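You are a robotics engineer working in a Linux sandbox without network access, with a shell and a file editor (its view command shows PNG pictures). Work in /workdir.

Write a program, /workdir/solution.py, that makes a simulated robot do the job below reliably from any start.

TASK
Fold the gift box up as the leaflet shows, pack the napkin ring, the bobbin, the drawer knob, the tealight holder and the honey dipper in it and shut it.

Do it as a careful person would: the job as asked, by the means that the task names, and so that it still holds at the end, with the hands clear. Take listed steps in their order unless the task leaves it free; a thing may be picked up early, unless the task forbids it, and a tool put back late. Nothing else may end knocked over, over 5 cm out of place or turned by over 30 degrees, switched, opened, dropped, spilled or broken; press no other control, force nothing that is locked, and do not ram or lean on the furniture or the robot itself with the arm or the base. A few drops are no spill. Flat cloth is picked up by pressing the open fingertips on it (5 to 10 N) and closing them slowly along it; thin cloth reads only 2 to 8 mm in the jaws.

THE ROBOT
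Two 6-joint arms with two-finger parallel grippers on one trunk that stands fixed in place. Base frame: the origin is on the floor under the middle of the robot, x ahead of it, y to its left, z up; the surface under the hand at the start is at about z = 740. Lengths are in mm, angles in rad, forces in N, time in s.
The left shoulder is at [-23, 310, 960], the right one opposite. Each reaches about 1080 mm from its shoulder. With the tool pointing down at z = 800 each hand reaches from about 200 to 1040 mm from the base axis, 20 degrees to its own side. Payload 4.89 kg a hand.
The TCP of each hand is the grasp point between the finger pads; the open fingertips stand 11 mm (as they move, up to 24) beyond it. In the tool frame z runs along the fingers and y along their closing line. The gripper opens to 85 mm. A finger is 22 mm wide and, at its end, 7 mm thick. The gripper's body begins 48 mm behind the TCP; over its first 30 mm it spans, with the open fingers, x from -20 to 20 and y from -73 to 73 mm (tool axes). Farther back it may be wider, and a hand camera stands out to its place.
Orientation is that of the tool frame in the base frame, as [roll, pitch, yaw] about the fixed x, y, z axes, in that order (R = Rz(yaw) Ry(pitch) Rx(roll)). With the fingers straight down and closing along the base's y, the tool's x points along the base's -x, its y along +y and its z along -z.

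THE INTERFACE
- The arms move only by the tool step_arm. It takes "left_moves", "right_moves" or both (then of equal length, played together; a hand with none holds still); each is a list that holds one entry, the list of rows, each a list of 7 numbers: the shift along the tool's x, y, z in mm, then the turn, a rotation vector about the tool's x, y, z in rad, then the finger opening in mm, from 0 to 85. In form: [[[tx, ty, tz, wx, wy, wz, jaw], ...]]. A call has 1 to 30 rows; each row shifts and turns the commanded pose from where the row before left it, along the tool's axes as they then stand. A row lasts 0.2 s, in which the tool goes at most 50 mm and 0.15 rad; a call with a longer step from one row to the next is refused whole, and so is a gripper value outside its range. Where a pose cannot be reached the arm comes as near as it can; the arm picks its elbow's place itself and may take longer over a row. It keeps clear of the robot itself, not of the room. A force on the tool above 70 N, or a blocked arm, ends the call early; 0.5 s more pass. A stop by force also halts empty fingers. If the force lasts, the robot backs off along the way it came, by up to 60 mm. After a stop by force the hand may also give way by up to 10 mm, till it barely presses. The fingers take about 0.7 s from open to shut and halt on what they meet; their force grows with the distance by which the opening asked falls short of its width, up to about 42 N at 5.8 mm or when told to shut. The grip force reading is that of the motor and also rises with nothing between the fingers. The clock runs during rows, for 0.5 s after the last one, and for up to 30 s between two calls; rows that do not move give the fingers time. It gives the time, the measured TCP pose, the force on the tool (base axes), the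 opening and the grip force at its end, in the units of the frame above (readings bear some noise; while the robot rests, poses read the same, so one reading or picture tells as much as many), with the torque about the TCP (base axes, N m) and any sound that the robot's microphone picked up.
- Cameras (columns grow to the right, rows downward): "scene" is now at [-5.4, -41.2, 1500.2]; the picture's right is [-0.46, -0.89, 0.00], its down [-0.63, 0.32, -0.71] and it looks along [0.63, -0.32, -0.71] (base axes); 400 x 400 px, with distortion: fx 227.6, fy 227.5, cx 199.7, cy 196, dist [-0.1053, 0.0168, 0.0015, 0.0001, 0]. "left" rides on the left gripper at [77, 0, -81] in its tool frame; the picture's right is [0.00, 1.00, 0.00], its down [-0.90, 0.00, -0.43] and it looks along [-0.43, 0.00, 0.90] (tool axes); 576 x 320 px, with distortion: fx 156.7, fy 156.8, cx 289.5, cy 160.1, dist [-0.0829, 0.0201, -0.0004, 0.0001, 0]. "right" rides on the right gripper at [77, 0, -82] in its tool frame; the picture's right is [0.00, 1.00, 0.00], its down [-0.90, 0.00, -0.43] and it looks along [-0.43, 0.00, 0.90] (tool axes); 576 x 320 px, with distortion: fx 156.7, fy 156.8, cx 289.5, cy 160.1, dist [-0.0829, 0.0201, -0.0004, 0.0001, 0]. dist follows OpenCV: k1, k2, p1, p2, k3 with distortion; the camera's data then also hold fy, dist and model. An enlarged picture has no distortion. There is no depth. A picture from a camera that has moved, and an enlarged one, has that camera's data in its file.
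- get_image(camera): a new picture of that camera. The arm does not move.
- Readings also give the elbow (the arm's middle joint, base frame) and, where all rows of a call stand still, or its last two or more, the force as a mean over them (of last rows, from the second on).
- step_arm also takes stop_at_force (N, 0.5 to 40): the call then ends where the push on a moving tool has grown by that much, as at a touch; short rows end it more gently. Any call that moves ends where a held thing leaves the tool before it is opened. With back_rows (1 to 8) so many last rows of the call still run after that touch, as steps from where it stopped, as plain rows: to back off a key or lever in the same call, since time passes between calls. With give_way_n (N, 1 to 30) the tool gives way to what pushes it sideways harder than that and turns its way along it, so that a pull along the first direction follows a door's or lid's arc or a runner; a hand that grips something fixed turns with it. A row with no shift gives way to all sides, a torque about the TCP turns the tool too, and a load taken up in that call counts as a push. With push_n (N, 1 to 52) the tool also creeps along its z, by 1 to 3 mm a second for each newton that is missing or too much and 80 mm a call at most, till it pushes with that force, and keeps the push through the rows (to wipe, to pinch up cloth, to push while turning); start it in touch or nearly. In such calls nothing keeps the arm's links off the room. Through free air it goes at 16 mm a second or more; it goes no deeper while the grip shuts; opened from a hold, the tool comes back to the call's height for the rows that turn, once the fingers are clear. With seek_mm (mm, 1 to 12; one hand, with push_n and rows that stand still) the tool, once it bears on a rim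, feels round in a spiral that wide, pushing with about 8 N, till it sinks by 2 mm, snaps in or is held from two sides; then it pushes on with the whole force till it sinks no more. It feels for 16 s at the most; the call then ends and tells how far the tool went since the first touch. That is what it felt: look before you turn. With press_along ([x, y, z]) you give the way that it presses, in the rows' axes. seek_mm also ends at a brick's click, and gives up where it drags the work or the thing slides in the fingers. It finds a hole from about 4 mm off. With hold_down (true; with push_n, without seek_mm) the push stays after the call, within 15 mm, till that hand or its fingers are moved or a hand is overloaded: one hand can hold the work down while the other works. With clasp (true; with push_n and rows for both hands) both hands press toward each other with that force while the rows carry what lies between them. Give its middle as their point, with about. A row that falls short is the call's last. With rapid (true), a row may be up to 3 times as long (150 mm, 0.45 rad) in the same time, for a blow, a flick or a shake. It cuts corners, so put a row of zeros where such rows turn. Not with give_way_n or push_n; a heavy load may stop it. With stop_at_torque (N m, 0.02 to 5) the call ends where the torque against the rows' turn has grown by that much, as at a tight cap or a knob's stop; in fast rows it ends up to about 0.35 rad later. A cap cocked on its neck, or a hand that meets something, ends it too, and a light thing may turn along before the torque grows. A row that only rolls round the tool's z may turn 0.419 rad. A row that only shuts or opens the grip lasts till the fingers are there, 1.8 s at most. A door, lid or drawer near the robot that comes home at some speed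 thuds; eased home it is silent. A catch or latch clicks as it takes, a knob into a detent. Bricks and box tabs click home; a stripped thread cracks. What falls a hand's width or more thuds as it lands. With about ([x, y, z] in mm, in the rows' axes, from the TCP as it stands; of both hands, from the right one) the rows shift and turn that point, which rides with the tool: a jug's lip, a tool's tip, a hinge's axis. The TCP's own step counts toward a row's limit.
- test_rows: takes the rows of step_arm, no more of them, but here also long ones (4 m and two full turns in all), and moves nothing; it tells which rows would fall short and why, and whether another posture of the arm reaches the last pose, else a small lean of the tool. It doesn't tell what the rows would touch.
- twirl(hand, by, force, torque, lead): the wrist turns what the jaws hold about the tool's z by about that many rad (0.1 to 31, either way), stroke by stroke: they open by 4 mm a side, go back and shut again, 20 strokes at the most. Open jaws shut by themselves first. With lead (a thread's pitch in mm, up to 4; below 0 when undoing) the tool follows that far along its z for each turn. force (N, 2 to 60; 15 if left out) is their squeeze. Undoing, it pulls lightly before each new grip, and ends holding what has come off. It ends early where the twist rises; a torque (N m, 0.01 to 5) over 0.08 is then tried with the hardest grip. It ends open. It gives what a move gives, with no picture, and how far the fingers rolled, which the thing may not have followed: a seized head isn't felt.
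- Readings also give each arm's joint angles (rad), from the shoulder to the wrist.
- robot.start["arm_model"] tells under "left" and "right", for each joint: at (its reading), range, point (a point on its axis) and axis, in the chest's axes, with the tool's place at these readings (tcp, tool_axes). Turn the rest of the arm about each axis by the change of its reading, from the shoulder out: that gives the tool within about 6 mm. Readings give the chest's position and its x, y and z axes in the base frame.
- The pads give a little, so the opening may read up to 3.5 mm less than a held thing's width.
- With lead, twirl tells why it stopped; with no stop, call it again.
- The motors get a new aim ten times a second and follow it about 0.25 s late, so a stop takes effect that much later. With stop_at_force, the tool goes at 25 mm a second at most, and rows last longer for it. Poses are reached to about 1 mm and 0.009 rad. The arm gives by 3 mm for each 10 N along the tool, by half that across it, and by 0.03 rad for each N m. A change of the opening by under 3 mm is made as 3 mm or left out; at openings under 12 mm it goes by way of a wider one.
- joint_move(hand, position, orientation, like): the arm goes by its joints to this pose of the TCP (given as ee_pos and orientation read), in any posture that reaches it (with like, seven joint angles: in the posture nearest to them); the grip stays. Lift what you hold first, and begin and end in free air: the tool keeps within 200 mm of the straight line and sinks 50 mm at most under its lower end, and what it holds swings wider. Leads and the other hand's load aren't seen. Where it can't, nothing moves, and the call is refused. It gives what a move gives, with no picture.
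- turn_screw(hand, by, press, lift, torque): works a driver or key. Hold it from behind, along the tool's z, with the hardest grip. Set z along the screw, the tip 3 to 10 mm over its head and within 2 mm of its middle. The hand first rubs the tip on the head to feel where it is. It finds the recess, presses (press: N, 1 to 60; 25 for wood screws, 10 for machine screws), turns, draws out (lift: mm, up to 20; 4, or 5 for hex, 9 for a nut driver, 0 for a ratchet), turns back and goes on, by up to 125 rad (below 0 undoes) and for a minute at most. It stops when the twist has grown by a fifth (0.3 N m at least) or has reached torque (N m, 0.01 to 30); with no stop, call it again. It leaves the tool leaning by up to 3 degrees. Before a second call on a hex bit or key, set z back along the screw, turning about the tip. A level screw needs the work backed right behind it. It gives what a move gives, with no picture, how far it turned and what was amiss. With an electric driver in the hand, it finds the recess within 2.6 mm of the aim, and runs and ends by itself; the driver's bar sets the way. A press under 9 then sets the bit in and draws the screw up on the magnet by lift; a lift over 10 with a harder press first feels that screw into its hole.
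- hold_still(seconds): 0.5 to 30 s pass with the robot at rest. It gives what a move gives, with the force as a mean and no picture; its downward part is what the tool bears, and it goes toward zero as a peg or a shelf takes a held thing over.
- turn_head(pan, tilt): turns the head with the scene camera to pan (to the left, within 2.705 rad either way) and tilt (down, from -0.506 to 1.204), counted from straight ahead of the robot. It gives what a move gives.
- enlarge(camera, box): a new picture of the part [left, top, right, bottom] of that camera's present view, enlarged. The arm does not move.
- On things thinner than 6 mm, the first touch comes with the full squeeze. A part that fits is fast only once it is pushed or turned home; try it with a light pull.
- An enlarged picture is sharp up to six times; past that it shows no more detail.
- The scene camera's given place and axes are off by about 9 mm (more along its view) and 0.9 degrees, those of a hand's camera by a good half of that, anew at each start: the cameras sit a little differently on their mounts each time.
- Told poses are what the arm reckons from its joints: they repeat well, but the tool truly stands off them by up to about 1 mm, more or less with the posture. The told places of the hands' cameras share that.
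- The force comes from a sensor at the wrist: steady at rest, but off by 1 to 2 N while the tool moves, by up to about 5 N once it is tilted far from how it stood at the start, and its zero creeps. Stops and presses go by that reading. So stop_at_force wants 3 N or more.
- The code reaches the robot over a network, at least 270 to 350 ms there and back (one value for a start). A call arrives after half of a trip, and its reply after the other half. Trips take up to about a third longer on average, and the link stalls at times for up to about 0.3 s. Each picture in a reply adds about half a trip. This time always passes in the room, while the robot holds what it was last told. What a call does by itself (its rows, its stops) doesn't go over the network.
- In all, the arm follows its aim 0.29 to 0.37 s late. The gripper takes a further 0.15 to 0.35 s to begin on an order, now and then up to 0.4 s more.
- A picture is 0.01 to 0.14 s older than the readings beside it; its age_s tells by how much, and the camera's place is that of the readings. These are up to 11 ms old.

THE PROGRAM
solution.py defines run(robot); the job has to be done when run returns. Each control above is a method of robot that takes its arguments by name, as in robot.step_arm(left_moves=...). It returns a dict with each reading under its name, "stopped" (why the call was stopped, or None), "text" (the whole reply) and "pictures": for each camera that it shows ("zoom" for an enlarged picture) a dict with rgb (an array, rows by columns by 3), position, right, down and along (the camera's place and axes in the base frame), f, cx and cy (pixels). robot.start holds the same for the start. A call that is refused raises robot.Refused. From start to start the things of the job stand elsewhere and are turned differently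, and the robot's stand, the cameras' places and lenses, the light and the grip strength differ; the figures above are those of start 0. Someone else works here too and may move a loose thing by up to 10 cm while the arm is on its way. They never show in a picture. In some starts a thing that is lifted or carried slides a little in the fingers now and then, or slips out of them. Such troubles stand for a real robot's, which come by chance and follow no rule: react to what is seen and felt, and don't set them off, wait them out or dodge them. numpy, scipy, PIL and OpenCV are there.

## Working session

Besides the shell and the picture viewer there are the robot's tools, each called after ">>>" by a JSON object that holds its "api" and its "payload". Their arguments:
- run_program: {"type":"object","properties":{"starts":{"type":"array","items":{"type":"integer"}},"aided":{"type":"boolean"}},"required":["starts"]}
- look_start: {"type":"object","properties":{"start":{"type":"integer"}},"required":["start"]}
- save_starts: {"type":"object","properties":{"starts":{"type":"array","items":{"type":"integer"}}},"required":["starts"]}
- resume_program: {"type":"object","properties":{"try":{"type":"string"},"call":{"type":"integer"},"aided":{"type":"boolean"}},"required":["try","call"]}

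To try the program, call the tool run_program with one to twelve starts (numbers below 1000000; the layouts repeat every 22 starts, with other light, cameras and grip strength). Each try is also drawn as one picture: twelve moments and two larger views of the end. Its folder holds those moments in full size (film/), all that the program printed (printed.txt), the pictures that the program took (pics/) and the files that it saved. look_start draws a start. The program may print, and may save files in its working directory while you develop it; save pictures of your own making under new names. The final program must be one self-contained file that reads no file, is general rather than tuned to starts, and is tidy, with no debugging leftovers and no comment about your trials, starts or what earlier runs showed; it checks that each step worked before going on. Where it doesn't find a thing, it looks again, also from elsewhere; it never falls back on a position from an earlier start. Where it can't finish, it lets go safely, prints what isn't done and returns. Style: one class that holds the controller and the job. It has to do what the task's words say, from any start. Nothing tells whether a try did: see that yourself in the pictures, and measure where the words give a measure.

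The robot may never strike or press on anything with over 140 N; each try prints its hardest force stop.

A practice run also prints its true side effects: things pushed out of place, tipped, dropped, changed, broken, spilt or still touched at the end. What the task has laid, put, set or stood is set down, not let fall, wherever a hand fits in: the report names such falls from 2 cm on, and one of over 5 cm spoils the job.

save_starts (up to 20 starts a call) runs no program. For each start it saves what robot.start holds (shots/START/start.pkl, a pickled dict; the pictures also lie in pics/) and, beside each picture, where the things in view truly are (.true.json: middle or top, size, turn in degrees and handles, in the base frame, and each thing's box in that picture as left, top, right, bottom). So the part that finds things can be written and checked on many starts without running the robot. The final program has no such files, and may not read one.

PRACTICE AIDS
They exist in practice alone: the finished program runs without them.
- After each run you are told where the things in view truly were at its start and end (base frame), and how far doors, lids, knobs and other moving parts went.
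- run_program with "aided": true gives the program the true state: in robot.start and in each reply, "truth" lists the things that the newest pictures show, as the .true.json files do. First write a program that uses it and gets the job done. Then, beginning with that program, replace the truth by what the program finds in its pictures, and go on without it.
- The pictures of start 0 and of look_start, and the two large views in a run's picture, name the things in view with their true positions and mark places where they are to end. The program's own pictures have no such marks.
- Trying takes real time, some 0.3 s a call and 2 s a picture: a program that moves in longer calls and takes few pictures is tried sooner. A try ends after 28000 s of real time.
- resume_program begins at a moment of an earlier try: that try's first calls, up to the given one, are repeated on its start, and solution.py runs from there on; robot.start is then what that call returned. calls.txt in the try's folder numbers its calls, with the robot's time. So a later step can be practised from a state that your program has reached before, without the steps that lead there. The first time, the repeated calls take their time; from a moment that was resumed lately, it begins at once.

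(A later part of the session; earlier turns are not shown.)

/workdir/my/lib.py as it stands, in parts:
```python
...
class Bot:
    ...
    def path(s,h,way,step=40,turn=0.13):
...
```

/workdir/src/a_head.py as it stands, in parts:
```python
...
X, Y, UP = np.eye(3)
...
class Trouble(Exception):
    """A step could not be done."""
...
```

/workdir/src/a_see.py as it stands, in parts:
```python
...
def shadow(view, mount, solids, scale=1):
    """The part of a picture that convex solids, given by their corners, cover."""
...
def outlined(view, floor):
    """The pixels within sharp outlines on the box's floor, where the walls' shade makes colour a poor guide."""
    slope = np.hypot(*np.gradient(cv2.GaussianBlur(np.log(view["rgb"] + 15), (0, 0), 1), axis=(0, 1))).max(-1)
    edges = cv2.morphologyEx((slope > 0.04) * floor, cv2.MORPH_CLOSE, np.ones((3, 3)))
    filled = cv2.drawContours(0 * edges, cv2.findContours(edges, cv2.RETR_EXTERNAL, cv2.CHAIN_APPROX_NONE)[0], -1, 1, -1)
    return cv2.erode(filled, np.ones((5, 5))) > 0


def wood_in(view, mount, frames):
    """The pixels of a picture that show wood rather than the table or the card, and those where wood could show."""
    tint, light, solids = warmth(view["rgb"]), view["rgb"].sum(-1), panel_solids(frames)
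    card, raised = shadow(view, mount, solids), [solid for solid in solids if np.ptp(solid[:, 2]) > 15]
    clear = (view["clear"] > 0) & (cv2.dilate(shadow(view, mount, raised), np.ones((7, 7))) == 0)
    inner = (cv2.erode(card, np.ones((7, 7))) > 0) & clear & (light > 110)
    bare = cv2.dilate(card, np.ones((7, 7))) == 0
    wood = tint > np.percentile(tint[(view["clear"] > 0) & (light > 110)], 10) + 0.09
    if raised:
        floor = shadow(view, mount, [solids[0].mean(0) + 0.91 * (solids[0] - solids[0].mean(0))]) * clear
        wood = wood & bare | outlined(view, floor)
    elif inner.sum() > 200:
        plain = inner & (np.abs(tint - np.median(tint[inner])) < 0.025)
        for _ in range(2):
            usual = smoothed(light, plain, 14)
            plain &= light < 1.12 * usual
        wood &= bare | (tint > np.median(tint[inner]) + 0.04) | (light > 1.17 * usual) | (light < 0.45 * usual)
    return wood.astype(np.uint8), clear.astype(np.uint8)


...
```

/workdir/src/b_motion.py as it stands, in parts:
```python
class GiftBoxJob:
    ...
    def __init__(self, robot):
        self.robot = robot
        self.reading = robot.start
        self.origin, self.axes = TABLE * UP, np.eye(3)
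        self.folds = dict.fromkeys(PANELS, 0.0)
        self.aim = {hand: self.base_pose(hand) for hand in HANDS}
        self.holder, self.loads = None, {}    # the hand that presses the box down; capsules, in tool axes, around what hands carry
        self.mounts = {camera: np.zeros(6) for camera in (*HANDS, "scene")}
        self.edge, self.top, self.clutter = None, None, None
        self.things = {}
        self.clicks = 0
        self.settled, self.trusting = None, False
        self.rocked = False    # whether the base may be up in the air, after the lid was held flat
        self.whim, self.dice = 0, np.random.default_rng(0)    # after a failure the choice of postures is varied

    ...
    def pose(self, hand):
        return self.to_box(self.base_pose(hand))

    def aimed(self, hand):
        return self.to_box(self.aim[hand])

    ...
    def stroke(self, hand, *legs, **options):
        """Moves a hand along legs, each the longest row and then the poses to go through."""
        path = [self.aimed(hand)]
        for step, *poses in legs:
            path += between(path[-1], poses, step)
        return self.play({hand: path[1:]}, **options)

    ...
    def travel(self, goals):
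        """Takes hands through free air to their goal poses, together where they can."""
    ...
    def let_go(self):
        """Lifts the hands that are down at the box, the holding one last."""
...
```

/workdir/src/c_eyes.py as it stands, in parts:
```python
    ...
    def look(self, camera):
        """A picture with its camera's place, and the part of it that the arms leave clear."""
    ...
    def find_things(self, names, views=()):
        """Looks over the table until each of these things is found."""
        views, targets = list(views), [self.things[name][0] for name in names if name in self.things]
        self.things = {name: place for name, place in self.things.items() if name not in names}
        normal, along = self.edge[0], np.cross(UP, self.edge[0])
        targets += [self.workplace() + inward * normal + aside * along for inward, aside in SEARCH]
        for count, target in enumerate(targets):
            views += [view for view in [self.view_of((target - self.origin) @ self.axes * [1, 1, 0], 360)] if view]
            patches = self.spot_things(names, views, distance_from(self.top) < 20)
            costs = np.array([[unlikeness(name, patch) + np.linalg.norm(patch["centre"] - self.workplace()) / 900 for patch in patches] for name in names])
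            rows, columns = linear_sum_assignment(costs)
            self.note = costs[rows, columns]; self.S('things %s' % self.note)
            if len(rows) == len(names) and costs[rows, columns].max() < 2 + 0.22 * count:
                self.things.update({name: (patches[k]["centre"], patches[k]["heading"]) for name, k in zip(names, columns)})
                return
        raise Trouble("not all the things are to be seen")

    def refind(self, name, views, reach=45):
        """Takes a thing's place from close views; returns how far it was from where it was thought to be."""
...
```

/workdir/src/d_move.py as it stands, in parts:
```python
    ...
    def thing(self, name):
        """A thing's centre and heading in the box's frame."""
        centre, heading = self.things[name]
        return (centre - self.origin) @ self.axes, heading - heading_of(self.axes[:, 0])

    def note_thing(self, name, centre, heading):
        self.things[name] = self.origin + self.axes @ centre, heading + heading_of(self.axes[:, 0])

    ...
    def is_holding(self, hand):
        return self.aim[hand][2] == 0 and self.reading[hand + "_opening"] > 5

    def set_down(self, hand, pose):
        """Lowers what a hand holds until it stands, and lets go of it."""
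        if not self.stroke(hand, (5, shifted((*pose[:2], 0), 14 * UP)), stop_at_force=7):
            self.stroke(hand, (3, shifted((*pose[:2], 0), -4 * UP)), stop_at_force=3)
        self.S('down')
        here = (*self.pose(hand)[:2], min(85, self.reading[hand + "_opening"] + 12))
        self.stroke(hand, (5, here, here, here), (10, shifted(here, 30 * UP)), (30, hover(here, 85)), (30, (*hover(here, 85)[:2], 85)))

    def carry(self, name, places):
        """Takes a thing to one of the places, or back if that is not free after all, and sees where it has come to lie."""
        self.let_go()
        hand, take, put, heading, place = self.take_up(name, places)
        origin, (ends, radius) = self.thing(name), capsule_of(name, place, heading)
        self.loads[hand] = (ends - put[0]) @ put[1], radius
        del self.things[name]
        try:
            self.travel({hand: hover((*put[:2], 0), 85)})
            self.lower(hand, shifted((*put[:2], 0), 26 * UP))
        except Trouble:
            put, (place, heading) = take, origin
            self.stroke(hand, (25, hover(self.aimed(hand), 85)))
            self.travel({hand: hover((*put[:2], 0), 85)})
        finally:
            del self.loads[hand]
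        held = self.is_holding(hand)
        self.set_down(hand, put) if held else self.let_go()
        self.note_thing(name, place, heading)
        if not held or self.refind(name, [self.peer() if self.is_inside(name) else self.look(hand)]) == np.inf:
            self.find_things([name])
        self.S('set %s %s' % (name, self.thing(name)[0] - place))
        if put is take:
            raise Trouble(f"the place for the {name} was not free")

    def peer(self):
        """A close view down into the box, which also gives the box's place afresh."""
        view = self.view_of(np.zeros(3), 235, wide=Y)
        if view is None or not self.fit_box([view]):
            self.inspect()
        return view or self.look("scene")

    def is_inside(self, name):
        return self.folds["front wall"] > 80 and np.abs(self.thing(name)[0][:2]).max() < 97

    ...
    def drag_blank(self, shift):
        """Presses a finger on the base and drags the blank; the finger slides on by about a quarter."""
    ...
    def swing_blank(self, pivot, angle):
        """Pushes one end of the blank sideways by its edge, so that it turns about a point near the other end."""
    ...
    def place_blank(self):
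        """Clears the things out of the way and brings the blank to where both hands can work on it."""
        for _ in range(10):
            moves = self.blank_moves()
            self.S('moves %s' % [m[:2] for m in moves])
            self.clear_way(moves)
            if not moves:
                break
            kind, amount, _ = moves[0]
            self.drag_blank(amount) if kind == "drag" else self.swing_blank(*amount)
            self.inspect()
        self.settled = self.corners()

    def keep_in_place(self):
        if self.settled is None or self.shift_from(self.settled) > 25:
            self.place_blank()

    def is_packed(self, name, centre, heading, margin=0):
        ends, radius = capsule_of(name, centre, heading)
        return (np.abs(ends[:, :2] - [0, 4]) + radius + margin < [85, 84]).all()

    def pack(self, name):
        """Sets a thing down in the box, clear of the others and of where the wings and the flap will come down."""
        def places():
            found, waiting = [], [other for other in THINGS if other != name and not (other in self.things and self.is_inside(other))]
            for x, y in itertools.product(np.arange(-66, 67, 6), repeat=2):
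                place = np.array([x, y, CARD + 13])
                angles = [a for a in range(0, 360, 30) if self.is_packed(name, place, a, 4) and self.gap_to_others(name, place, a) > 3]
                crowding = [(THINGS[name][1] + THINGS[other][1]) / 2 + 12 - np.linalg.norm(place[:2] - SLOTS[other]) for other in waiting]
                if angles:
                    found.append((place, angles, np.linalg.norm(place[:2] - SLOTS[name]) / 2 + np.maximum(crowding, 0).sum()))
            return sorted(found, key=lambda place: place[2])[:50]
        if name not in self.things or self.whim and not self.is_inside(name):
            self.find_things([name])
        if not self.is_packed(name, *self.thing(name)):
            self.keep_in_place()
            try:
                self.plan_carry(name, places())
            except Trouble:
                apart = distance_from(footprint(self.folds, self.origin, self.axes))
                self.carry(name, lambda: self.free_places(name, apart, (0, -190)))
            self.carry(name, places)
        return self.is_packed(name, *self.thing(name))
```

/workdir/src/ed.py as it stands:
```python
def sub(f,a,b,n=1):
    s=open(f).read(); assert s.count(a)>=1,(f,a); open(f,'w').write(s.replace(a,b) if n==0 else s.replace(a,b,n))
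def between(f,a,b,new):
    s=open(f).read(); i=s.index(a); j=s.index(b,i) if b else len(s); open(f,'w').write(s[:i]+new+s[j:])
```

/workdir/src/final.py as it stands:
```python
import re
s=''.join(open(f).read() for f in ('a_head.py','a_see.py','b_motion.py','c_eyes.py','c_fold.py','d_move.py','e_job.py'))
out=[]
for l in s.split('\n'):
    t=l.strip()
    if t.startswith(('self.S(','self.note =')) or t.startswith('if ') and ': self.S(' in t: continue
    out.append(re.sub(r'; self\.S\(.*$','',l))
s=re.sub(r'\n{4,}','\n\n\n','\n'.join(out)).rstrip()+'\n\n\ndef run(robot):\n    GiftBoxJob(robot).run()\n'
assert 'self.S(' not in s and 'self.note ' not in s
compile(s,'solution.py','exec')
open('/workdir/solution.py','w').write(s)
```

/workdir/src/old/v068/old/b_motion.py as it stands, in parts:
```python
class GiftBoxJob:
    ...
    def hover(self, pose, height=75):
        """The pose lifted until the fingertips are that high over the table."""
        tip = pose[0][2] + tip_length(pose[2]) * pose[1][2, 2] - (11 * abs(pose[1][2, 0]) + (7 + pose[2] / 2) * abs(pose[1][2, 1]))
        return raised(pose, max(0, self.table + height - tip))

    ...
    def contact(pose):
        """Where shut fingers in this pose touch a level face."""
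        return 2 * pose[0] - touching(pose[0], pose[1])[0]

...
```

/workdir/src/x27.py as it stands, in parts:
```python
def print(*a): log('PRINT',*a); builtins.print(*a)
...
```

```bash
cd /workdir/src; cat > /tmp/e1.py <<'EOF'
from ed import *
sub('a_see.py','''        floor = shadow(view, mount, [solids[0].mean(0) + 0.91 * (solids[0] - solids[0].mean(0))]) * clear
        wood = wood & bare | outlined(view, floor)
''','''        middle = solids[0].mean(0)
        clear &= bare | (np.abs(view["place"] - middle) < [90, 90, 300]).all()    # the box's floor is judged only from close above
        wood = wood & bare | outlined(view, shadow(view, mount, [middle + 0.91 * (solids[0] - middle)]) * clear)
''')
sub('c_eyes.py','''        normal, along = self.edge[0], np.cross(UP, self.edge[0])
        targets +=''','''        if self.folds["front wall"] > 80:
            views.append(self.peer())
        normal, along = self.edge[0], np.cross(UP, self.edge[0])
        targets +=''')
sub('c_eyes.py','"""Looks over the table until each of these things is found."""','"""Looks into the box and over the table until each of these things is found."""')
sub('b_motion.py','''        self.things = {}
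''','''        self.things, self.fallen = {}, set()    # where the things lie, and which have slipped out of the fingers
''')
between('d_move.py','''            self.stroke(hand, (25, hover(self.aimed(hand), 85)))
            self.travel({hand: hover((*put[:2], 0), 85)})
''','''    def peer(self):''','''            self.stroke(hand, (25, hover(self.aimed(hand), 85)))
            if self.is_holding(hand):
                self.travel({hand: hover((*put[:2], 0), 85)})
        finally:
            del self.loads[hand]
        if not self.is_holding(hand):
            self.fallen.add(name)
            self.note_thing(name, contact(self.pose(hand)) * [1, 1, 0] + 13 * UP, heading)
            self.let_go()
            self.find_things([name])
            raise Trouble(f"the {name} slipped out of the fingers")
        self.set_down(hand, put)
        self.note_thing(name, place, heading)
        if self.refind(name, [self.peer() if self.is_inside(name) else self.look(hand)]) == np.inf:
            self.find_things([name])
        self.S('set %s %s' % (name, self.thing(name)[0] - place))
        if put is take:
            raise Trouble(f"the place for the {name} was not free")

''')
sub('d_move.py','''        if not self.is_packed(name, *self.thing(name)):
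            self.keep_in_place()
''','''        # What has fallen into the box may lie on another thing or in its room, so it is set in its own place.
        if name in self.fallen or not self.is_packed(name, *self.thing(name)):
            self.fallen.discard(name)
            self.keep_in_place()
''')
sub('d_move.py','''            self.drag_blank(amount) if kind == "drag" else self.swing_blank(*amount)
''','''            if kind == "drag":
                self.drag_blank(amount)
            else:
                self.swing_blank(*amount)
''')
EOF
PYTHONPATH=. python3 /tmp/e1.py; sed -n '/def carry/,/def peer/p' d_move.py; cat ../my/inb.py; ls ../runs | tail -30; for r in ../runs/089*; do echo $r; grep -h "PRINT" $r/log.txt | cut -c1-170; done
```

```text
    def carry(self, name, places):
        """Takes a thing to one of the places, or back if that is not free after all, and sees where it has come to lie."""
        self.let_go()
        hand, take, put, heading, place = self.take_up(name, places)
        origin, (ends, radius) = self.thing(name), capsule_of(name, place, heading)
        self.loads[hand] = (ends - put[0]) @ put[1], radius
        del self.things[name]
        try:
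            self.travel({hand: hover((*put[:2], 0), 85)})
            self.lower(hand, shifted((*put[:2], 0), 26 * UP))
        except Trouble:
            put, (place, heading) = take, origin
            self.stroke(hand, (25, hover(self.aimed(hand), 85)))
            if self.is_holding(hand):
                self.travel({hand: hover((*put[:2], 0), 85)})
        finally:
            del self.loads[hand]
        if not self.is_holding(hand):
            self.fallen.add(name)
            self.note_thing(name, contact(self.pose(hand)) * [1, 1, 0] + 13 * UP, heading)
            self.let_go()
            self.find_things([name])
            raise Trouble(f"the {name} slipped out of the fingers")
        self.set_down(hand, put)
        self.note_thing(name, place, heading)
        if self.refind(name, [self.peer() if self.is_inside(name) else self.look(hand)]) == np.inf:
            self.find_things([name])
        self.S('set %s %s' % (name, self.thing(name)[0] - place))
        if put is take:
            raise Trouble(f"the place for the {name} was not free")

    def peer(self):
from vv import *
ims=[]; run=None
for a in sys.argv[1:]:
    if '_' in a: run=a; continue
    d,v=load(run,int(a)); s=job(d,2); im=draw(v,s,False)
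    w,c=wood_in(v,s.mounts[v['camera']],s.frames())
    cv2.drawContours(im,cv2.findContours(w*c,cv2.RETR_LIST,cv2.CHAIN_APPROX_NONE)[0],-1,(0,255,0),1)
    cv2.putText(im,'%s %s'%(run[-3:],a),(4,14),0,.5,(0,255,255)); ims.append(im)
mont(ims,3,scale=.8)
087_start49
087_start50
087_start52
087_start53
087_start54
087_start56
087_start58
087_start59
087_start67
087_start73
088_start100
088_start101
088_start102
088_start103
088_start104
088_start105
088_start106
088_start107
088_start108
088_start109
088_start110
088_start111
089_start112
089_start113
089_start114
089_start115
089_start116
089_start117
089_start118
089_start119
../runs/089_start112
PRINT faults {'right lid wing': False, 'left side': False} {'honey dipper', 'tealight holder'} {'honey dipper': 0.8, 'drawer knob': 0.8}
PRINT SHOVED [  1.8 -50.4   0. ] 
PRINT Trying again: the box is not where it was.
PRINT SHOVED [63.3 11.1  0. ] 
PRINT Trying again: the box is not where it was.
PRINT LOST honey dipper [31.3  8.4  0. ]
PRINT DROPPED honey dipper 0.8 [ 42.3 -21.6 111.1]
PRINT found honey dipper [ 35.9 -45.3  13. ] [-2.3 -4.8  1. ] tilt 144
PRINT Trying again: the place for the honey dipper was not free.
PRINT LOST tealight holder [54.3 45.9  0. ]
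PRINT found tealight holder [ 303.2 -271.8   13. ] [ 0.6 -0.9  2. ] tilt 0
PRINT DROPPED drawer knob 0.8 [ 69.7 -80.5 108.8]
PRINT found drawer knob [-64.7  44.9  13. ] [-177.7   -8.    -5. ] tilt 75
PRINT Trying again: the place for the drawer knob was not free.
PRINT found drawer knob [ 55.4 -60.4  13. ] [-18.5  -0.8  -5. ] tilt 75
PRINT The box is folded, packed and shut.
../runs/089_start113
PRINT faults {'right back ear': False, 'right side': False} {'bobbin', 'napkin ring'} {'napkin ring': 0.8, 'tealight holder': 0.0}
PRINT LOST napkin ring [71.1 -6.3  0. ]
PRINT found napkin ring [  82.9 -163.1   13. ] [-2.9 -0.4 -1. ] tilt 0
PRINT DROPPED napkin ring 0.8 [ -17.1 -243.1  108.8]
PRINT found napkin ring [ -16.  -253.5   13. ] [-1.5 -0.7  2. ] tilt 0
PRINT Trying again: the place for the napkin ring was not free.
PRINT SHOVED [63.4 67.1  0. ] 
PRINT Trying again: the box is not where it was.
PRINT DROPPED tealight holder 0.0 [ 323.1 -301.   111.2]
PRINT found tealight holder [ 309.5 -274.8   13. ] [-1.   0.4  2. ] tilt 0
PRINT Trying again: the place for the tealight holder was not free.
PRINT found tealight holder [ 307.9 -276.4   13. ] [-1.1 -0.6  2. ] tilt 0
PRINT LOST bobbin [ -3.7 -27.7   0. ]
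PRINT The box is folded, packed and shut.
../runs/089_start114
PRINT faults {'right front ear': False, 'tealight holder': False} {'drawer knob', 'honey dipper'} {'honey dipper': 0.8, 'tealight holder': 1.0}
PRINT SHOVED [ 2.3 53.4  0. ] 
PRINT Trying again: the box is not where it was.
PRINT LOST honey dipper [-48.2 -66.1   0. ]
PRINT found honey dipper [  26.9 -376.9   13. ] [0.  0.2 2. ] tilt 0
PRINT DROPPED honey dipper 0.8 [  5.5 -21.8 108.8]
PRINT found honey dipper [17.2  3.3 13. ] [2.2 0.5 1. ] tilt 177
PRINT Trying again: the place for the honey dipper was not free.
PRINT SHOVED [ -2.  -45.8   0. ] 
PRINT DROPPED tealight holder 1.0 [-12.   54.  108.8]
PRINT found tealight holder [-15.5 -32.3  13. ] [ -3.8 -69.   -4. ] tilt 6
PRINT Trying again: the place for the tealight holder was not free.
PRINT Trying again: something is in a hand's way.
PRINT found napkin ring [ 110.3 -350.8   13. ] [ 0.3 -0.3  2. ] tilt 0
PRINT Trying again: something is in a hand's way.
PRINT Trying again: something is in a hand's way.
PRINT found napkin ring [ 108.9 -350.9   13. ] [ 0.2 -1.   2. ] tilt 0
PRINT LOST drawer knob [-49.4  30.4   0. ]
PRINT found drawer knob [ 291.6 -359.3   13. ] [ 1.5 -1.8  1. ] tilt 0
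PRINT found tealight holder [-15.   71.4  13. ] [  2.2 -19.7  -5. ] tilt 8
PRINT found tealight holder [-56.2  56.9  13. ] [ 1.7 -6.9 -1. ] tilt 0
PRINT The box is folded, packed and shut.
../runs/089_start115
PRINT faults {'right front ear': False, 'left side': False} {'bobbin', 'tealight holder'} {'tealight holder': 1.0, 'honey dipper': 0.6}
PRINT SHOVED [62.8 35.9  0. ] 
PRINT Trying again: the box is not where it was.
PRINT SHOVED [-6.5 78.1  0. ] 
PRINT Trying again: the box is not where it was.
PRINT DROPPED honey dipper 0.6 [ 20.7 -83.7 108.8]
PRINT Trying again: not all the things are to be seen.
PRINT Trying again: not all the things are to be seen.
PRINT Trying again: not all the things are to be seen.
PRINT Trying again: not all the things are to be seen.
PRINT Trying again: not all the things are to be seen.
PRINT Trying again: not all the things are to be seen.
PRINT Trying again: not all the things are to be seen.
PRINT Not done: honey dipper; tealight holder; napkin ring; bobbin; drawer knob; shut
../runs/089_start116
PRINT faults {'left lid wing': False, 'right back ear': False} {'tealight holder', 'honey dipper'} {'tealight holder': 0.35, 'honey dipper': 1.0}
PRINT SHOVED [ 17.2 -86.2   0. ] 
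PRINT Trying again: the box is not where it was.
PRINT SHOVED [-16.8  75.7   0. ] 
PRINT Trying again: the box is not where it was.
PRINT LOST honey dipper [-88.8  20.7   0. ]
PRINT found honey dipper [ 304.8 -398.9   13. ] [-1.1  2.3  2. ] tilt 0
PRINT DROPPED honey dipper 1.0 [  7.8  64.1 108.3]
PRINT found honey dipper [-3.2 66.9 13. ] [ 3.6 -1.9  0. ] tilt 72
PRINT Trying again: the place for the honey dipper was not free.
PRINT LOST tealight holder [ 35.9 -15.8   0. ]
PRINT DROPPED tealight holder 0.35 [  39.1 -285.2  111.2]
PRINT found tealight holder [  27.7 -314.8   13. ] [ 1.1 -0.1  2. ] tilt 0
PRINT Trying again: the place for the tealight holder was not free.
PRINT found tealight holder [  27.6 -312.7   13. ] [-0.4  1.4  2. ] tilt 0
PRINT The box is folded, packed and shut.
../runs/089_start117
PRINT faults {'front wall': False, 'left back ear': False} {'napkin ring', 'honey dipper'} {'drawer knob': 0.8, 'honey dipper': 0.0}
PRINT LOST honey dipper [ 47.1 -73.9   0. ]
PRINT found honey dipper [  43.7 -201.    13. ] [-0.1 -1.2  0. ] tilt 2
PRINT DROPPED honey dipper 0.0 [  43.7 -201.   108.8]
PRINT found honey dipper [   5.9 -213.5   13. ] [0.5 0.6 2. ] tilt 144
PRINT Trying again: the place for the honey dipper was not free.
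PRINT SHOVED [ 80.1 -12.9   0. ] 
PRINT Trying again: the box is not where it was.
PRINT SHOVED [-17.8 -44.7   0. ] 
PRINT Trying again: the box is not where it was.
PRINT LOST napkin ring [-48.2  18.1   0. ]
PRINT found napkin ring [ 329.9 -346.9   13. ] [-1.  -0.2  2. ] tilt 0
PRINT DROPPED drawer knob 0.8 [ 88.3 -67.6 108.8]
PRINT found drawer knob [ 32.2 -66.4  13. ] [ 4.9 10.1 -2. ] tilt 180
PRINT Trying again: the place for the drawer knob was not free.
PRINT The box is folded, packed and shut.
../runs/089_start118
PRINT faults {'right front ear': False, 'napkin ring': False} {'tealight holder', 'bobbin'} {'bobbin': 1.0, 'honey dipper': 1.0}
PRINT SHOVED [66.1 53.9  0. ] 
PRINT Trying again: the box is not where it was.
PRINT DROPPED honey dipper 1.0 [  9.   65.8 109.8]
PRINT found honey dipper [10.4 66.  13. ] [ 2.4 -1.9 -1. ] tilt 36
PRINT Trying again: the place for the honey dipper was not free.
PRINT LOST tealight holder [10.1 88.9  0. ]
PRINT found tealight holder [ -21.3 -340.    13. ] [-0.3  0.1  2. ] tilt 0
PRINT SHOVED [34.7 43.4  0. ] 
PRINT LOST bobbin [34.8 72.6  0. ]
PRINT found bobbin [ 239.3 -239.2   13. ] [-0.5  0.8  1. ] tilt 0
PRINT DROPPED bobbin 1.0 [-30.  -54.  108.8]
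PRINT found bobbin [-36.6 -44.9  13. ] [-9.7  3.9 -2. ] tilt 0
PRINT Trying again: the place for the bobbin was not free.
PRINT found napkin ring [ -1.6 -42.8  13. ] [  2.8 -17.8  -1. ] tilt 0
PRINT The box is folded, packed and shut.
../runs/089_start119
PRINT faults {'front wall': False, 'right lid wing': False} {'drawer knob', 'napkin ring'} {'bobbin': 1.0, 'tealight holder': 1.0}
PRINT SHOVED [ 26.8 -91.4   0. ] 
PRINT Trying again: the box is not where it was.
PRINT SHOVED [21.4 52.3  0. ] 
PRINT Trying again: the box is not where it was.
PRINT Trying again: the box is not where it was.
PRINT DROPPED tealight holder 1.0 [-36.   12.  108.8]
PRINT found tealight holder [-32.6  11.4  13. ] [ 2.7 -0.9 -1. ] tilt 0
PRINT Trying again: the place for the tealight holder was not free.
PRINT LOST napkin ring [ 12.9 -59.1   0. ]
PRINT found napkin ring [ 162.3 -470.8   13. ] [-1.  1.  2.] tilt 0
PRINT DROPPED bobbin 1.0 [-30.  -48.  108.8]
PRINT found bobbin [-28.4 -48.6  13. ] [ 1.3  0.2 -2. ] tilt 0
PRINT Trying again: the place for the bobbin was not free.
PRINT LOST drawer knob [-1.9 20.1  0. ]
PRINT The box is folded, packed and shut.
```

```bash
cd /workdir/src; python3 final.py; awk 'length>120' ../solution.py | wc -l; awk 'length>125' ../solution.py | wc -l;  awk 'length>130' ../solution.py | wc -l; wc -l ../solution.py; for f in a_head.py a_see.py b_motion.py c_eyes.py c_fold.py d_move.py e_job.py; do python3 - $f <<'EOF'
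import sys,re
for i,l in enumerate(open(sys.argv[1]).read().split('\n'),1):
    t=l.strip()
    if t.startswith(('self.S(','self.note =')) or t.startswith('if ') and ': self.S(' in t: continue
    l=re.sub(r'; self\.S\(.*$','',l)
    if len(l)>130: print(sys.argv[1][:5],i,len(l))
EOF
done | tr '\n' ';'
```

```text
110
77
47
1811 ../solution.py
a_hea 70 136;a_see 83 131;a_see 197 131;a_see 231 134;a_see 234 137;b_mot 12 131;b_mot 99 131;b_mot 208 134;b_mot 211 150;b_mot 282 132;b_mot 312 151;b_mot 319 147;c_eye 14 131;c_eye 40 136;c_eye 56 133;c_eye 62 138;c_eye 77 139;c_eye 78 136;c_eye 80 133;c_eye 136 133;c_eye 192 137;c_eye 196 141;c_eye 219 155;c_eye 237 140;c_fol 134 140;c_fol 148 148;c_fol 173 136;c_fol 192 145;c_fol 206 141;c_fol 236 131;c_fol 247 137;c_fol 248 131;c_fol 278 131;c_fol 282 133;d_mov 25 136;d_mov 27 149;d_mov 33 147;d_mov 37 139;d_mov 87 135;d_mov 165 154;d_mov 183 132;d_mov 239 150;d_mov 240 133;d_mov 265 151;d_mov 295 134;d_mov 298 135;d_mov 299 138;
```

```bash
cd /workdir/src; cat > wrap.py <<'EOF'
"""Wraps long lines inside their brackets; the syntax tree stays the same."""
import ast, io, tokenize
LIMIT=120
def wrap_once(s, skip):
    lines=s.split('\n'); toks=list(tokenize.generate_tokens(io.StringIO(s).readline))
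    for n,l in enumerate(lines,1):
        if len(l)<=LIMIT or l in skip: continue
        stack=[]; cands=[]; prev=None; fs=0
        for t in toks:
            if t.start[0]>n: break
            name=tokenize.tok_name[t.type]
            if t.start[0]==n and stack and prev and prev.end[0]==n and not fs and name not in('NL','COMMENT','NEWLINE'):
                w=None
                if prev.string==',' and not stack[-1][2]: w=1
                if t.string=='for': w=0
                if t.string=='if': w=0.3
                if t.string in('and','or','else'): w=0.8
                if t.string in('+','-','|','&') and l[t.start[1]-1]==' ' and l[t.end[1]]==' ': w=2
                if w is not None and t.start[1]<=LIMIT+1:
                    col=stack[-1][1]+1; rest=col+len(l)-t.start[1]
                    if t.start[1]-col>8: cands.append((3*len(stack)+w+(6+(rest-LIMIT)/8)*(rest>LIMIT)+col/30-t.start[1]/300+2*(len(l)-t.start[1]<12),t.start[1],col))
            if name=='FSTRING_START': fs+=1
            if name=='FSTRING_END': fs-=1
            if t.type==tokenize.OP and t.string in '([{': stack.append([t.string,t.start[1],False])
            elif t.type==tokenize.OP and t.string in ')]}': stack.pop()
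            elif stack and t.string=='for': stack[-1][2]=True
            elif stack and t.string=='in': stack[-1][2]=False
            prev=t
        if not cands: skip.add(l); continue
        _,at,col=min(cands)
        lines[n-1:n]=[l[:at].rstrip(),' '*col+l[at:]]
        return '\n'.join(lines)
    return None
def wrap(s):
    tree=ast.dump(ast.parse(s)); skip=set()
    while True:
        t=wrap_once(s,skip)
        if t is None: break
        s=t
    assert ast.dump(ast.parse(s))==tree
    return s
EOF
python3 - <<'EOF'
import sys; sys.path.insert(0,'.')
from wrap import wrap
s=open('../solution.py').read(); open('/tmp/w.py','w').write(wrap(s))
EOF
diff ../solution.py /tmp/w.py | grep -v '^<' | grep -v '^---' | sed 's/^> //' | awk '/^[0-9]+(,[0-9]+)?c/{printf "#%s\n",$0;next}{print}' | cut -c1-160; echo ======; awk 'length>120{print NR": "$0}' /tmp/w.py
```

```text
#64,65c64,67
FOLDS = {"right side": (176, 10, 82), "left side": (176, 10, 82), "right front ear": (145, 0, 55),
         "left front ear": (145, 0, 55),
         "right back ear": (162, 0, 55), "left back ear": (162, 0, 55), "front wall": (140, 4, 82),
         "back wall": (94, 3, 27),
#68c70,71
THINGS = {"honey dipper": (123, 23, 310, 0.19), "tealight holder": (55, 55, 350, 0.18),
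          "napkin ring": (44, 44, 235, 0.26),
#70c73,74
SLOTS = {"honey dipper": (0, 64), "tealight holder": (-42, 10), "napkin ring": (42, 12), "bobbin": (-28, -46),
         "drawer knob": (36, -44)}
#212c216,217
            path.append((start[0] + k * (pose[0] - start[0]),
                         start[1] @ Rotation.from_rotvec(k * twist).as_matrix(), pose[2]))
#319c324,325
HOLDING = [leaning(*angles)
           for angles in itertools.product(range(0, 360, 20), (25, 35, 45), (0, 35, -35, 90, -90, 180))]
#404c410,411
    valid = (warm[:, :-8]
             - warm[:, 8:] > 0.07) & (warm[:, :-8] > 0.08) & (warm[:, 8:] < 0.09) & (clear[:, :-8] & clear[:, 8:] > 0)
#462c469,470
            shape = np.pad(footprint(folds, origin, turn(UP, heading), view["place"]),
                           120)[row:row + 241, column:column + 241]
#497c505,506
    return cv2.GaussianBlur(values * weights, (0, 0),
                            sigma) / np.maximum(cv2.GaussianBlur(weights, (0, 0), sigma), 1e-4)
#504c513,514
    filled = cv2.drawContours(0 * edges,
                              cv2.findContours(edges, cv2.RETR_EXTERNAL, cv2.CHAIN_APPROX_NONE)[0], -1, 1, -1)
#518c528,529
        clear &= bare | (np.abs(view["place"]
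                                - middle) < [90, 90, 300]).all()    # the box's floor is judged only from close above
#545c556,557
        cv2.line(mask, *np.round((ends[:, :2] - corner) / 1.5).astype(int)[:, ::-1].tolist(), 0,
                 int(2 * (radius + 5) / 1.5))
#555c567,568
                            "heading": angle + 90 * (sides[1] > sides[0]),
                            "colour": np.median(colours[inside] / seen[inside, None], 0)})
#667c680,681
                                key=lambda k: sum(np.linalg.norm(path[k][0] - self.pose(hand)[0])
                                                  for hand, path in paths.items()))
#719c733,734
            rooms.append((np.maximum(0.87 * away + 0.5 * np.maximum(high - 30, 0), high - 330)
                          - RADII[:, None]).min((1, 2)))
#766c781,782
                    rooms += [ends[..., 2].min(1) - radius - TABLE - 45,
                              gaps(ends[:, None], np.array([radius + 6]), *obstacles)]
#776,779c792,799
        detours = [np.array([pan, -back, 0.3 * back, -0.7 * back, 0, 0]) for back in (0.2, 0.45, 0.8)
                   for pan in (0, -0.3, -0.7, 0.3)]
        ways += [[start, np.r_[(middle + detour)[:5], blend[5]], goal] for detour in detours
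                 for blend in (middle, start, goal)]
        backs = [np.array([pan, -back, 1.6 * back, 0.6 * back, 0, 0]) for back in (0.15, 0.4)
                 for pan in (0, -0.25)] + detours[:4]
        ways += [way for back in backs for way in ([start, goal + back, goal], [start, start + back, goal],
                                                   [start, start + back, goal + back, goal])]
#849c869,870
                    self.stroke(hand, (30, with_lid(hover(pose, 85), self.slope())
                                       if hand == self.holder else self.clear_of(pose)))
#879c900,901
            room = np.min([room[keep], room_above[keep], gaps(shape[keep], RADII + SLACK, *obstacles),
                           gaps(above[keep], RADII, *self.obstacles())], 0)
#886c908,909
                apart = np.minimum(gaps(shape[keep[hopeful], None], RADII + np.maximum(SLACK, 0), work[None],
                                        RADII + np.maximum(SLACK, 0)).min(1),
#913c936,937
                "place": np.array(picture["position"]), "f": picture["f"],
                "centre": np.array([picture["cx"], picture["cy"]]),
#919c943,944
            solids += [(pair[:, None] + (radius + 4) * AROUND).reshape(-1, 3)
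                       for pair, radius in zip(ends[first:], RADII[first:])]
#945c970,971
        return {name: (axes @ rotation, origin + axes @ shift)
                for name, (rotation, shift) in panel_frames(folds or self.folds).items()}
#952c978,979
        names = [name for name in PANELS
                 if name in loose or abs(self.folds[name]) > 4 or name == "lid" and self.slope() > 10]
#961c988,989
            mounts = {**self.mounts,
                      **{c: self.mounts[c] + change for c, change in zip(cameras, x[3 + len(names):].reshape(-1, 6))}}
#967c995,996
            return np.concatenate([((project(view, mounts[view["camera"]], placed(frames, panels[k], points[k]))
                                     - edge) * normals).sum(1)
#982,984c1011,1016
        allowed = [np.maximum(1.3, 1.8 * view["f"] / np.linalg.norm(rim[m[0]] - view["place"], axis=1))
                   for view, m in zip(views, matches)]
        agreed = [part.sum() for part in np.split(np.abs(miss) < np.concatenate(allowed),
                                                  np.cumsum([len(m[0]) for m in matches])[:-1])]
        if any(count < 0.55 * m[3] - 12
               for count, m in zip(agreed, matches)) or sum(agreed) < 50 or (doubt[:3] > [3, 3, 0.8]).any():
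#1025c1057,1058
        for sight, distance in ((first_sight, 300), (-UP, 400), (Y - 2 * UP, 380), (X - 2 * UP, 440),
                                (-Y - 2 * UP, 380)):
#1058c1091,1092
        flat = [solid for other, solid in zip(PANELS, panel_solids(self.frames()))
                if other != name and np.ptp(solid[:, 2]) < 12]
#1065c1099,1100
            return (shadow(view, mount,
                           solids) * card).sum() + (own * dark).sum() - 0.5 * abs(folds[name] - self.folds[name])
#1096c1131,1132
        looks = bare_table([overhead(view, self.mounts[view["camera"]], self.origin[2]) for view in views],
                           (apart > 20) & (apart < 150))
#1098c1134,1135
        labels = cv2.connectedComponents(cv2.morphologyEx(bare.astype(np.uint8), cv2.MORPH_OPEN, disc(10))
                                         | (apart < 16))[1]
#1100c1137,1138
        self.edge = normal, offset = strongest_edge(looks, (apart < 25) | (apart > 400) | (distance_from(top) > 20),
                                                    np.arange(-80, 80, 0.5))
#1123c1161,1162
            costs = np.array([[unlikeness(name, patch) + np.linalg.norm(patch["centre"] - self.workplace()) / 900
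                               for patch in patches] for name in names])
#1126c1165,1166
                self.things.update({name: (patches[k]["centre"], patches[k]["heading"])
                                    for name, k in zip(names, columns)})
#1133c1173,1174
        patches = self.spot_things([name], views,
                                   np.linalg.norm(GRID - centre[:2], axis=-1) < reach + THINGS[name][0] / 2 + 12)
#1139c1180,1181
        return np.linalg.norm(capsule_of(name, *self.things[name])[0][:, None] - capsule_of(name, centre, heading)[0],
                              axis=-1).min(1).max()
#1148c1190,1191
        on_table = self.overhang(point + width * out) < -5 and self.stroke(hand, (1.5, at(width + 7, -7)),
                                                                           stop_at_force=3)
#1188c1231,1232
            legs = [(35, start), (10, shifted(start, -24 * crease[1])),
                    (8, *pushing(crease, radius, range(0, 90, 11), axes))]
#1198c1242,1243
            legs = [(30, at(width + 4, 1)),
                    (6, *[at(width * cos(a) - 5, width * (sin(a) - 0.3)) for a in (19, 28, 37, 46, 55)]),
#1205c1250,1251
        self.inspect({name: 0.53 * top, **{ear: -42 for ear in PANELS if PANELS[ear][0] == name}},
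                     crease_of(name)[0][1])
#1236c1282,1283
        hand, way = self.set_up(poses, options, spots, 35, [{}, {name: 90}, {name: 140}],
                                lambda option: option[1] / 2.5)
#1238c1285,1286
        self.stroke(hand, (30, inside), (7, shifted(inside, -26 * inward)), (20, inside),
                    (45, hover(inside), hover(outside)),
#1242c1290,1291
        self.stroke(hand, (20, *back), (45, hover(back[-1]), hover(away)), (35, away),
                    (7, shifted(away, 20.5 * inward)),
#1255c1304,1305
            return (raising + turning) * flat + rolling + [rolled(crease, option[1], 70),
                                                           nipping(crease, option[1], 11, 18, -19)]
#1260c1310,1311
            self.folds.update({"front wall": 90, "wall top": 90, "inner wall": 90, "right front ear": 90,
                               "left front ear": 90})
#1269c1320,1321
        by_edge = [at(95 * cos(a), 95 * sin(a) - np.interp(a, [5, 30, 55], [9, 6, 5]))
                   for a in (5, 8, 11, *range(15, 56, 5))]
#1278c1330,1331
            down = [at(back - 22 - radius * sin(a), 47.8 + radius * cos(a))
                    for a, radius in ((95, 20), (110, 21), (125, 22), (140, 23), (147, 25))]
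#1299c1352,1353
        for high, lean in itertools.product((22.5, 22.5, 18, 18),
                                            (-4, -19)):    # rocking walks the tabs over the base into their slots
#1310c1364,1365
        self.stroke(hand, (25, hover(wide, 66), *[hover(top, 66)] * 4), (8, shifted(top, 4 * UP)),
                    (2, shifted(top, -11 * UP)))
#1316c1371,1372
        return [name for name in ("right lid wing", "left lid wing")
                if self.folds[name] > 60 or self.folds["back wall"] + self.folds["lid"] > 10
#1325c1381,1382
            rotation, shift = panel_frames({name: max(self.folds[name], 45), "back wall": angle - bent,
                                            "lid": bent})[name]
#1330c1387,1388
            return [pinch(option, first, wide, 60), *[pinch(option, a, 30) for a in np.linspace(first, top, 6)],
                    pinch(option, 46, wide, 60)]
#1335c1393,1394
        hand, option = self.set_up(poses, options, FRONT_SPOTS, 25, sweeps,
                                   lambda option: abs(option[3]) / 15 + option[4] / 6)
#1337c1396,1397
        self.stroke(hand, (20, *[at(first, jaw, -0.3 * min(jaw, 60) * flat) for jaw in np.linspace(wide, 0, 7)],
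                           at(first, 0)))
#1340c1400,1401
        self.stroke(hand, (30, *[at(a, 0) for a in range(top - 8, 45, -8)], at(46, wide), at(46, wide),
                           at(46, wide, 60)))
#1359c1420,1421
            return shifted(pushing(crease_of("lid flap", {"back wall": 90, "lid": lid}), 100 - lid, [angle], axes)[0],
                           further * Y)
#1368c1430,1431
        fronts = [turn(Y, swing) @ leaning(270, 30, spin)
                  for spin, swing in itertools.product((0, 180), (0, 20, -20, 35, -35))]
#1370,1371c1433,1436
                      *[behind(option, *step) for step in ((24, 165), (60, 165), (105, 165), (108, 65), (164, 69))]]
                     for option in backs]
        front_ways = [[hover(backing(axes), 90), backing(axes), tucking(axes, 70, 50), pressing(axes, -75, 50)]
                      for axes in fronts]
#1386c1451,1452
                    (14, *[at(*step)
                           for step in ((108, 65), (117, 65), (126, 65), (135, 66), (145, 67), (155, 68), (161, 69))]))
#1394c1460,1461
            lids = (72, 74, 76, 78, 80, 82, 83, 85, 87,
                    87)    # the finger eases off only once the flap's edge is well inside
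#1396,1397c1463,1466
                       other: [tucking(axes, min(lid, 81), 106, np.interp(lid, [83, 87], [further, -1]))
                               for lid in lids]})
            self.stroke(other, (8, shifted(self.aimed(other), -24 * Y)),
                        (25, pressing(axes, -130, 100), pressing(axes, -72, 100)))
#1423c1492,1493
        for heading, tilt, way, twist in itertools.product(range(0, 360, 20), (0, 15, 25, 35, 45, 58), (1, -1),
                                                           (0, *twists)):
#1431c1501,1502
                place = centre + (floor - 2) * UP + axes @ [(11 - depth) * np.clip(3 * axes[2, 0], -1, 1), 0,
                                                            depth - tip_length(width)]
#1433c1504,1505
                grips += [((place + slide * level(lying), axes, jaw), cost + abs(slide) / 3, lying + twist)
                          for slide in (0, 25, -25)[:1 + 2 * long]]
#1439c1511,1512
        floor = CARD * (sample(distance_from(footprint(self.folds, self.origin, self.axes)),
                               cell_of(self.things[name][0][None, None]))[0, 0] < 30)
#1443c1516,1517
            scores = [(min(room, 12) - grips[k][1] - 0.5 * effort, hand, k)
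                      for k, _, room, effort in self.workable(hand, ways, obstacles)]
#1450c1524,1525
            sets = [(place - floor * UP + rotation @ offset, rotation @ take[1], width + 7)
                    for place, rotation, _ in options]
#1490c1565,1566
        self.stroke(hand, (5, here, here, here), (10, shifted(here, 30 * UP)), (30, hover(here, 85)),
                    (30, (*hover(here, 85)[:2], 85)))
#1548c1624,1625
            angles = [a for a in self.thing(name)[1] + np.arange(0, 360, 45)
                      if self.least_of(apart, name, place, a) > 52
#1567c1644,1645
            gap, name = min([(self.least_of(apart, name, *self.thing(name)), name)
                             for name in self.things if not self.is_inside(name)], default=(99, ""))
#1570c1648,1649
            self.carry(name, lambda: self.free_places(name, np.minimum(apart, distance_from(now) + 20),
                                                      self.thing(name)[0]))
#1639c1718,1719
        options = [option for option in itertools.product((0, -60, 60), (0, -50, 50), range(0, 360, 30),
                                                          (0, 20, 35), (0, 180))
#1641,1642c1721,1724
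        starts = [touching(np.array([x, y, 8]) - 0.12 * unit(shift) * min(np.linalg.norm(shift), 100), leaning(*angles))
                  for x, y, *angles in options]
        ways = [[hover(start, 80), start, shifted(start, 1.24 * shift), hover(shifted(start, 1.24 * shift), 80)]
                for start in starts]
#1661c1743,1744
        ways = [[at(axes, 0, 12, 80), at(axes, 0, 12, 4), at(axes, angle, 0, 4), at(axes, angle, 10, 80)]
                for axes in turns]
#1667c1750,1751
        self.stroke(hand, (8, at(axes, 0, 10, floor), *[at(axes, a, 0, floor) for a in np.linspace(0, angle, 6)],
                           at(axes, angle, 8, 6)), (30, way[3]))
#1696c1780,1781
            found, waiting = [], [other for other in THINGS
                                  if other != name and not (other in self.things and self.is_inside(other))]
#1699,1700c1784,1787
                angles = [a for a in range(0, 360, 30)
                          if self.is_packed(name, place, a, 4) and self.gap_to_others(name, place, a) > 3]
                crowding = [(THINGS[name][1] + THINGS[other][1]) / 2 + 12 - np.linalg.norm(place[:2] - SLOTS[other])
                            for other in waiting]
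#1702c1789,1790
                    found.append((place, angles,
                                  np.linalg.norm(place[:2] - SLOTS[name]) / 2 + np.maximum(crowding, 0).sum()))
======
27: # The views of the flat blank for each hand: where along it, from how far, which way, and the way of the picture's width.
63: # The folds in their order: how far each is bent, for how many seconds, and the least angle at which it has to come to rest.
194:     return point + out * far + UP * high + across * jaw / 2 - along * tip_length(jaw), tool_axes(along, y=way * across), jaw
541:     """What shows as wood at that height in an area of the table, apart from known capsules: place, size and colour of each."""
564:         if 24 < max(sides) < 150 and 12 < min(sides) < 75 and allowed[rows, columns].mean() > 0.8 and cut[rows, columns].mean() < 0.1:
594:         self.holder, self.loads = None, {}    # the hand that presses the box down; capsules, in tool axes, around what hands carry
641:             for hand in HANDS:    # rows are relative, so the aim must follow a hand that is off its course without a load
708:         """Capsules around the things and along the edges of raised panels, as they stand or in other states of the folds."""
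746:         """For each way (a list of poses) that a hand can follow: its index, shapes, room and the travel to its start."""
1073:         """Fits the box from the guessed angles and from the best ones of a scan; keeps the scan's unless they agree clearly less."""
1088:         """The angles at which panels best cover the card in a picture; an ear over the flat card shows by its darker face."""
1264:         """Leans the side out so that its ear swings clear of the card below, creases the ear and sets the side square."""
1315:         """Lifts the front wall by the inner wall's edge, stands it up and bends its top over; returns its crease as felt if that worked."""
1342:         """Takes the front wall between the fingers and rolls the inner wall down; returns whether its tabs clicked home."""
1376:         """Takes the lid by a wing and stands it up, which creases the back wall, and eases it back to where it rests."""
1412:             point = crease_of("back wall")[0] + 47.9 * upward(min(angle, 90)) + 193 * upward(angle) + 1.5 * upward(angle - 90)
1414:             return point - (193 - radius) * upward(steep) - (40 + thick) * across - tip_length(80) * axes[:, 2], axes, 80
1468:             if contact(self.pose(other))[2] + self.force(other)[2] / 4 < 52.8:    # a flap that lies on the wall holds the lid higher
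1509:         """A hand with the poses in which it takes a thing and sets it down at one of the places (centre, headings, cost)."""
1569:         """Takes a thing to one of the places, or back if that is not free after all, and sees where it has come to lie."""
1620:         """Places for a thing on the bare table, well apart from the box and the other things, the nearest to near first."""
1664:         """For the blank at this place: how far it has to go inward, along the table's edge and round; 0 where it is near enough."""
```

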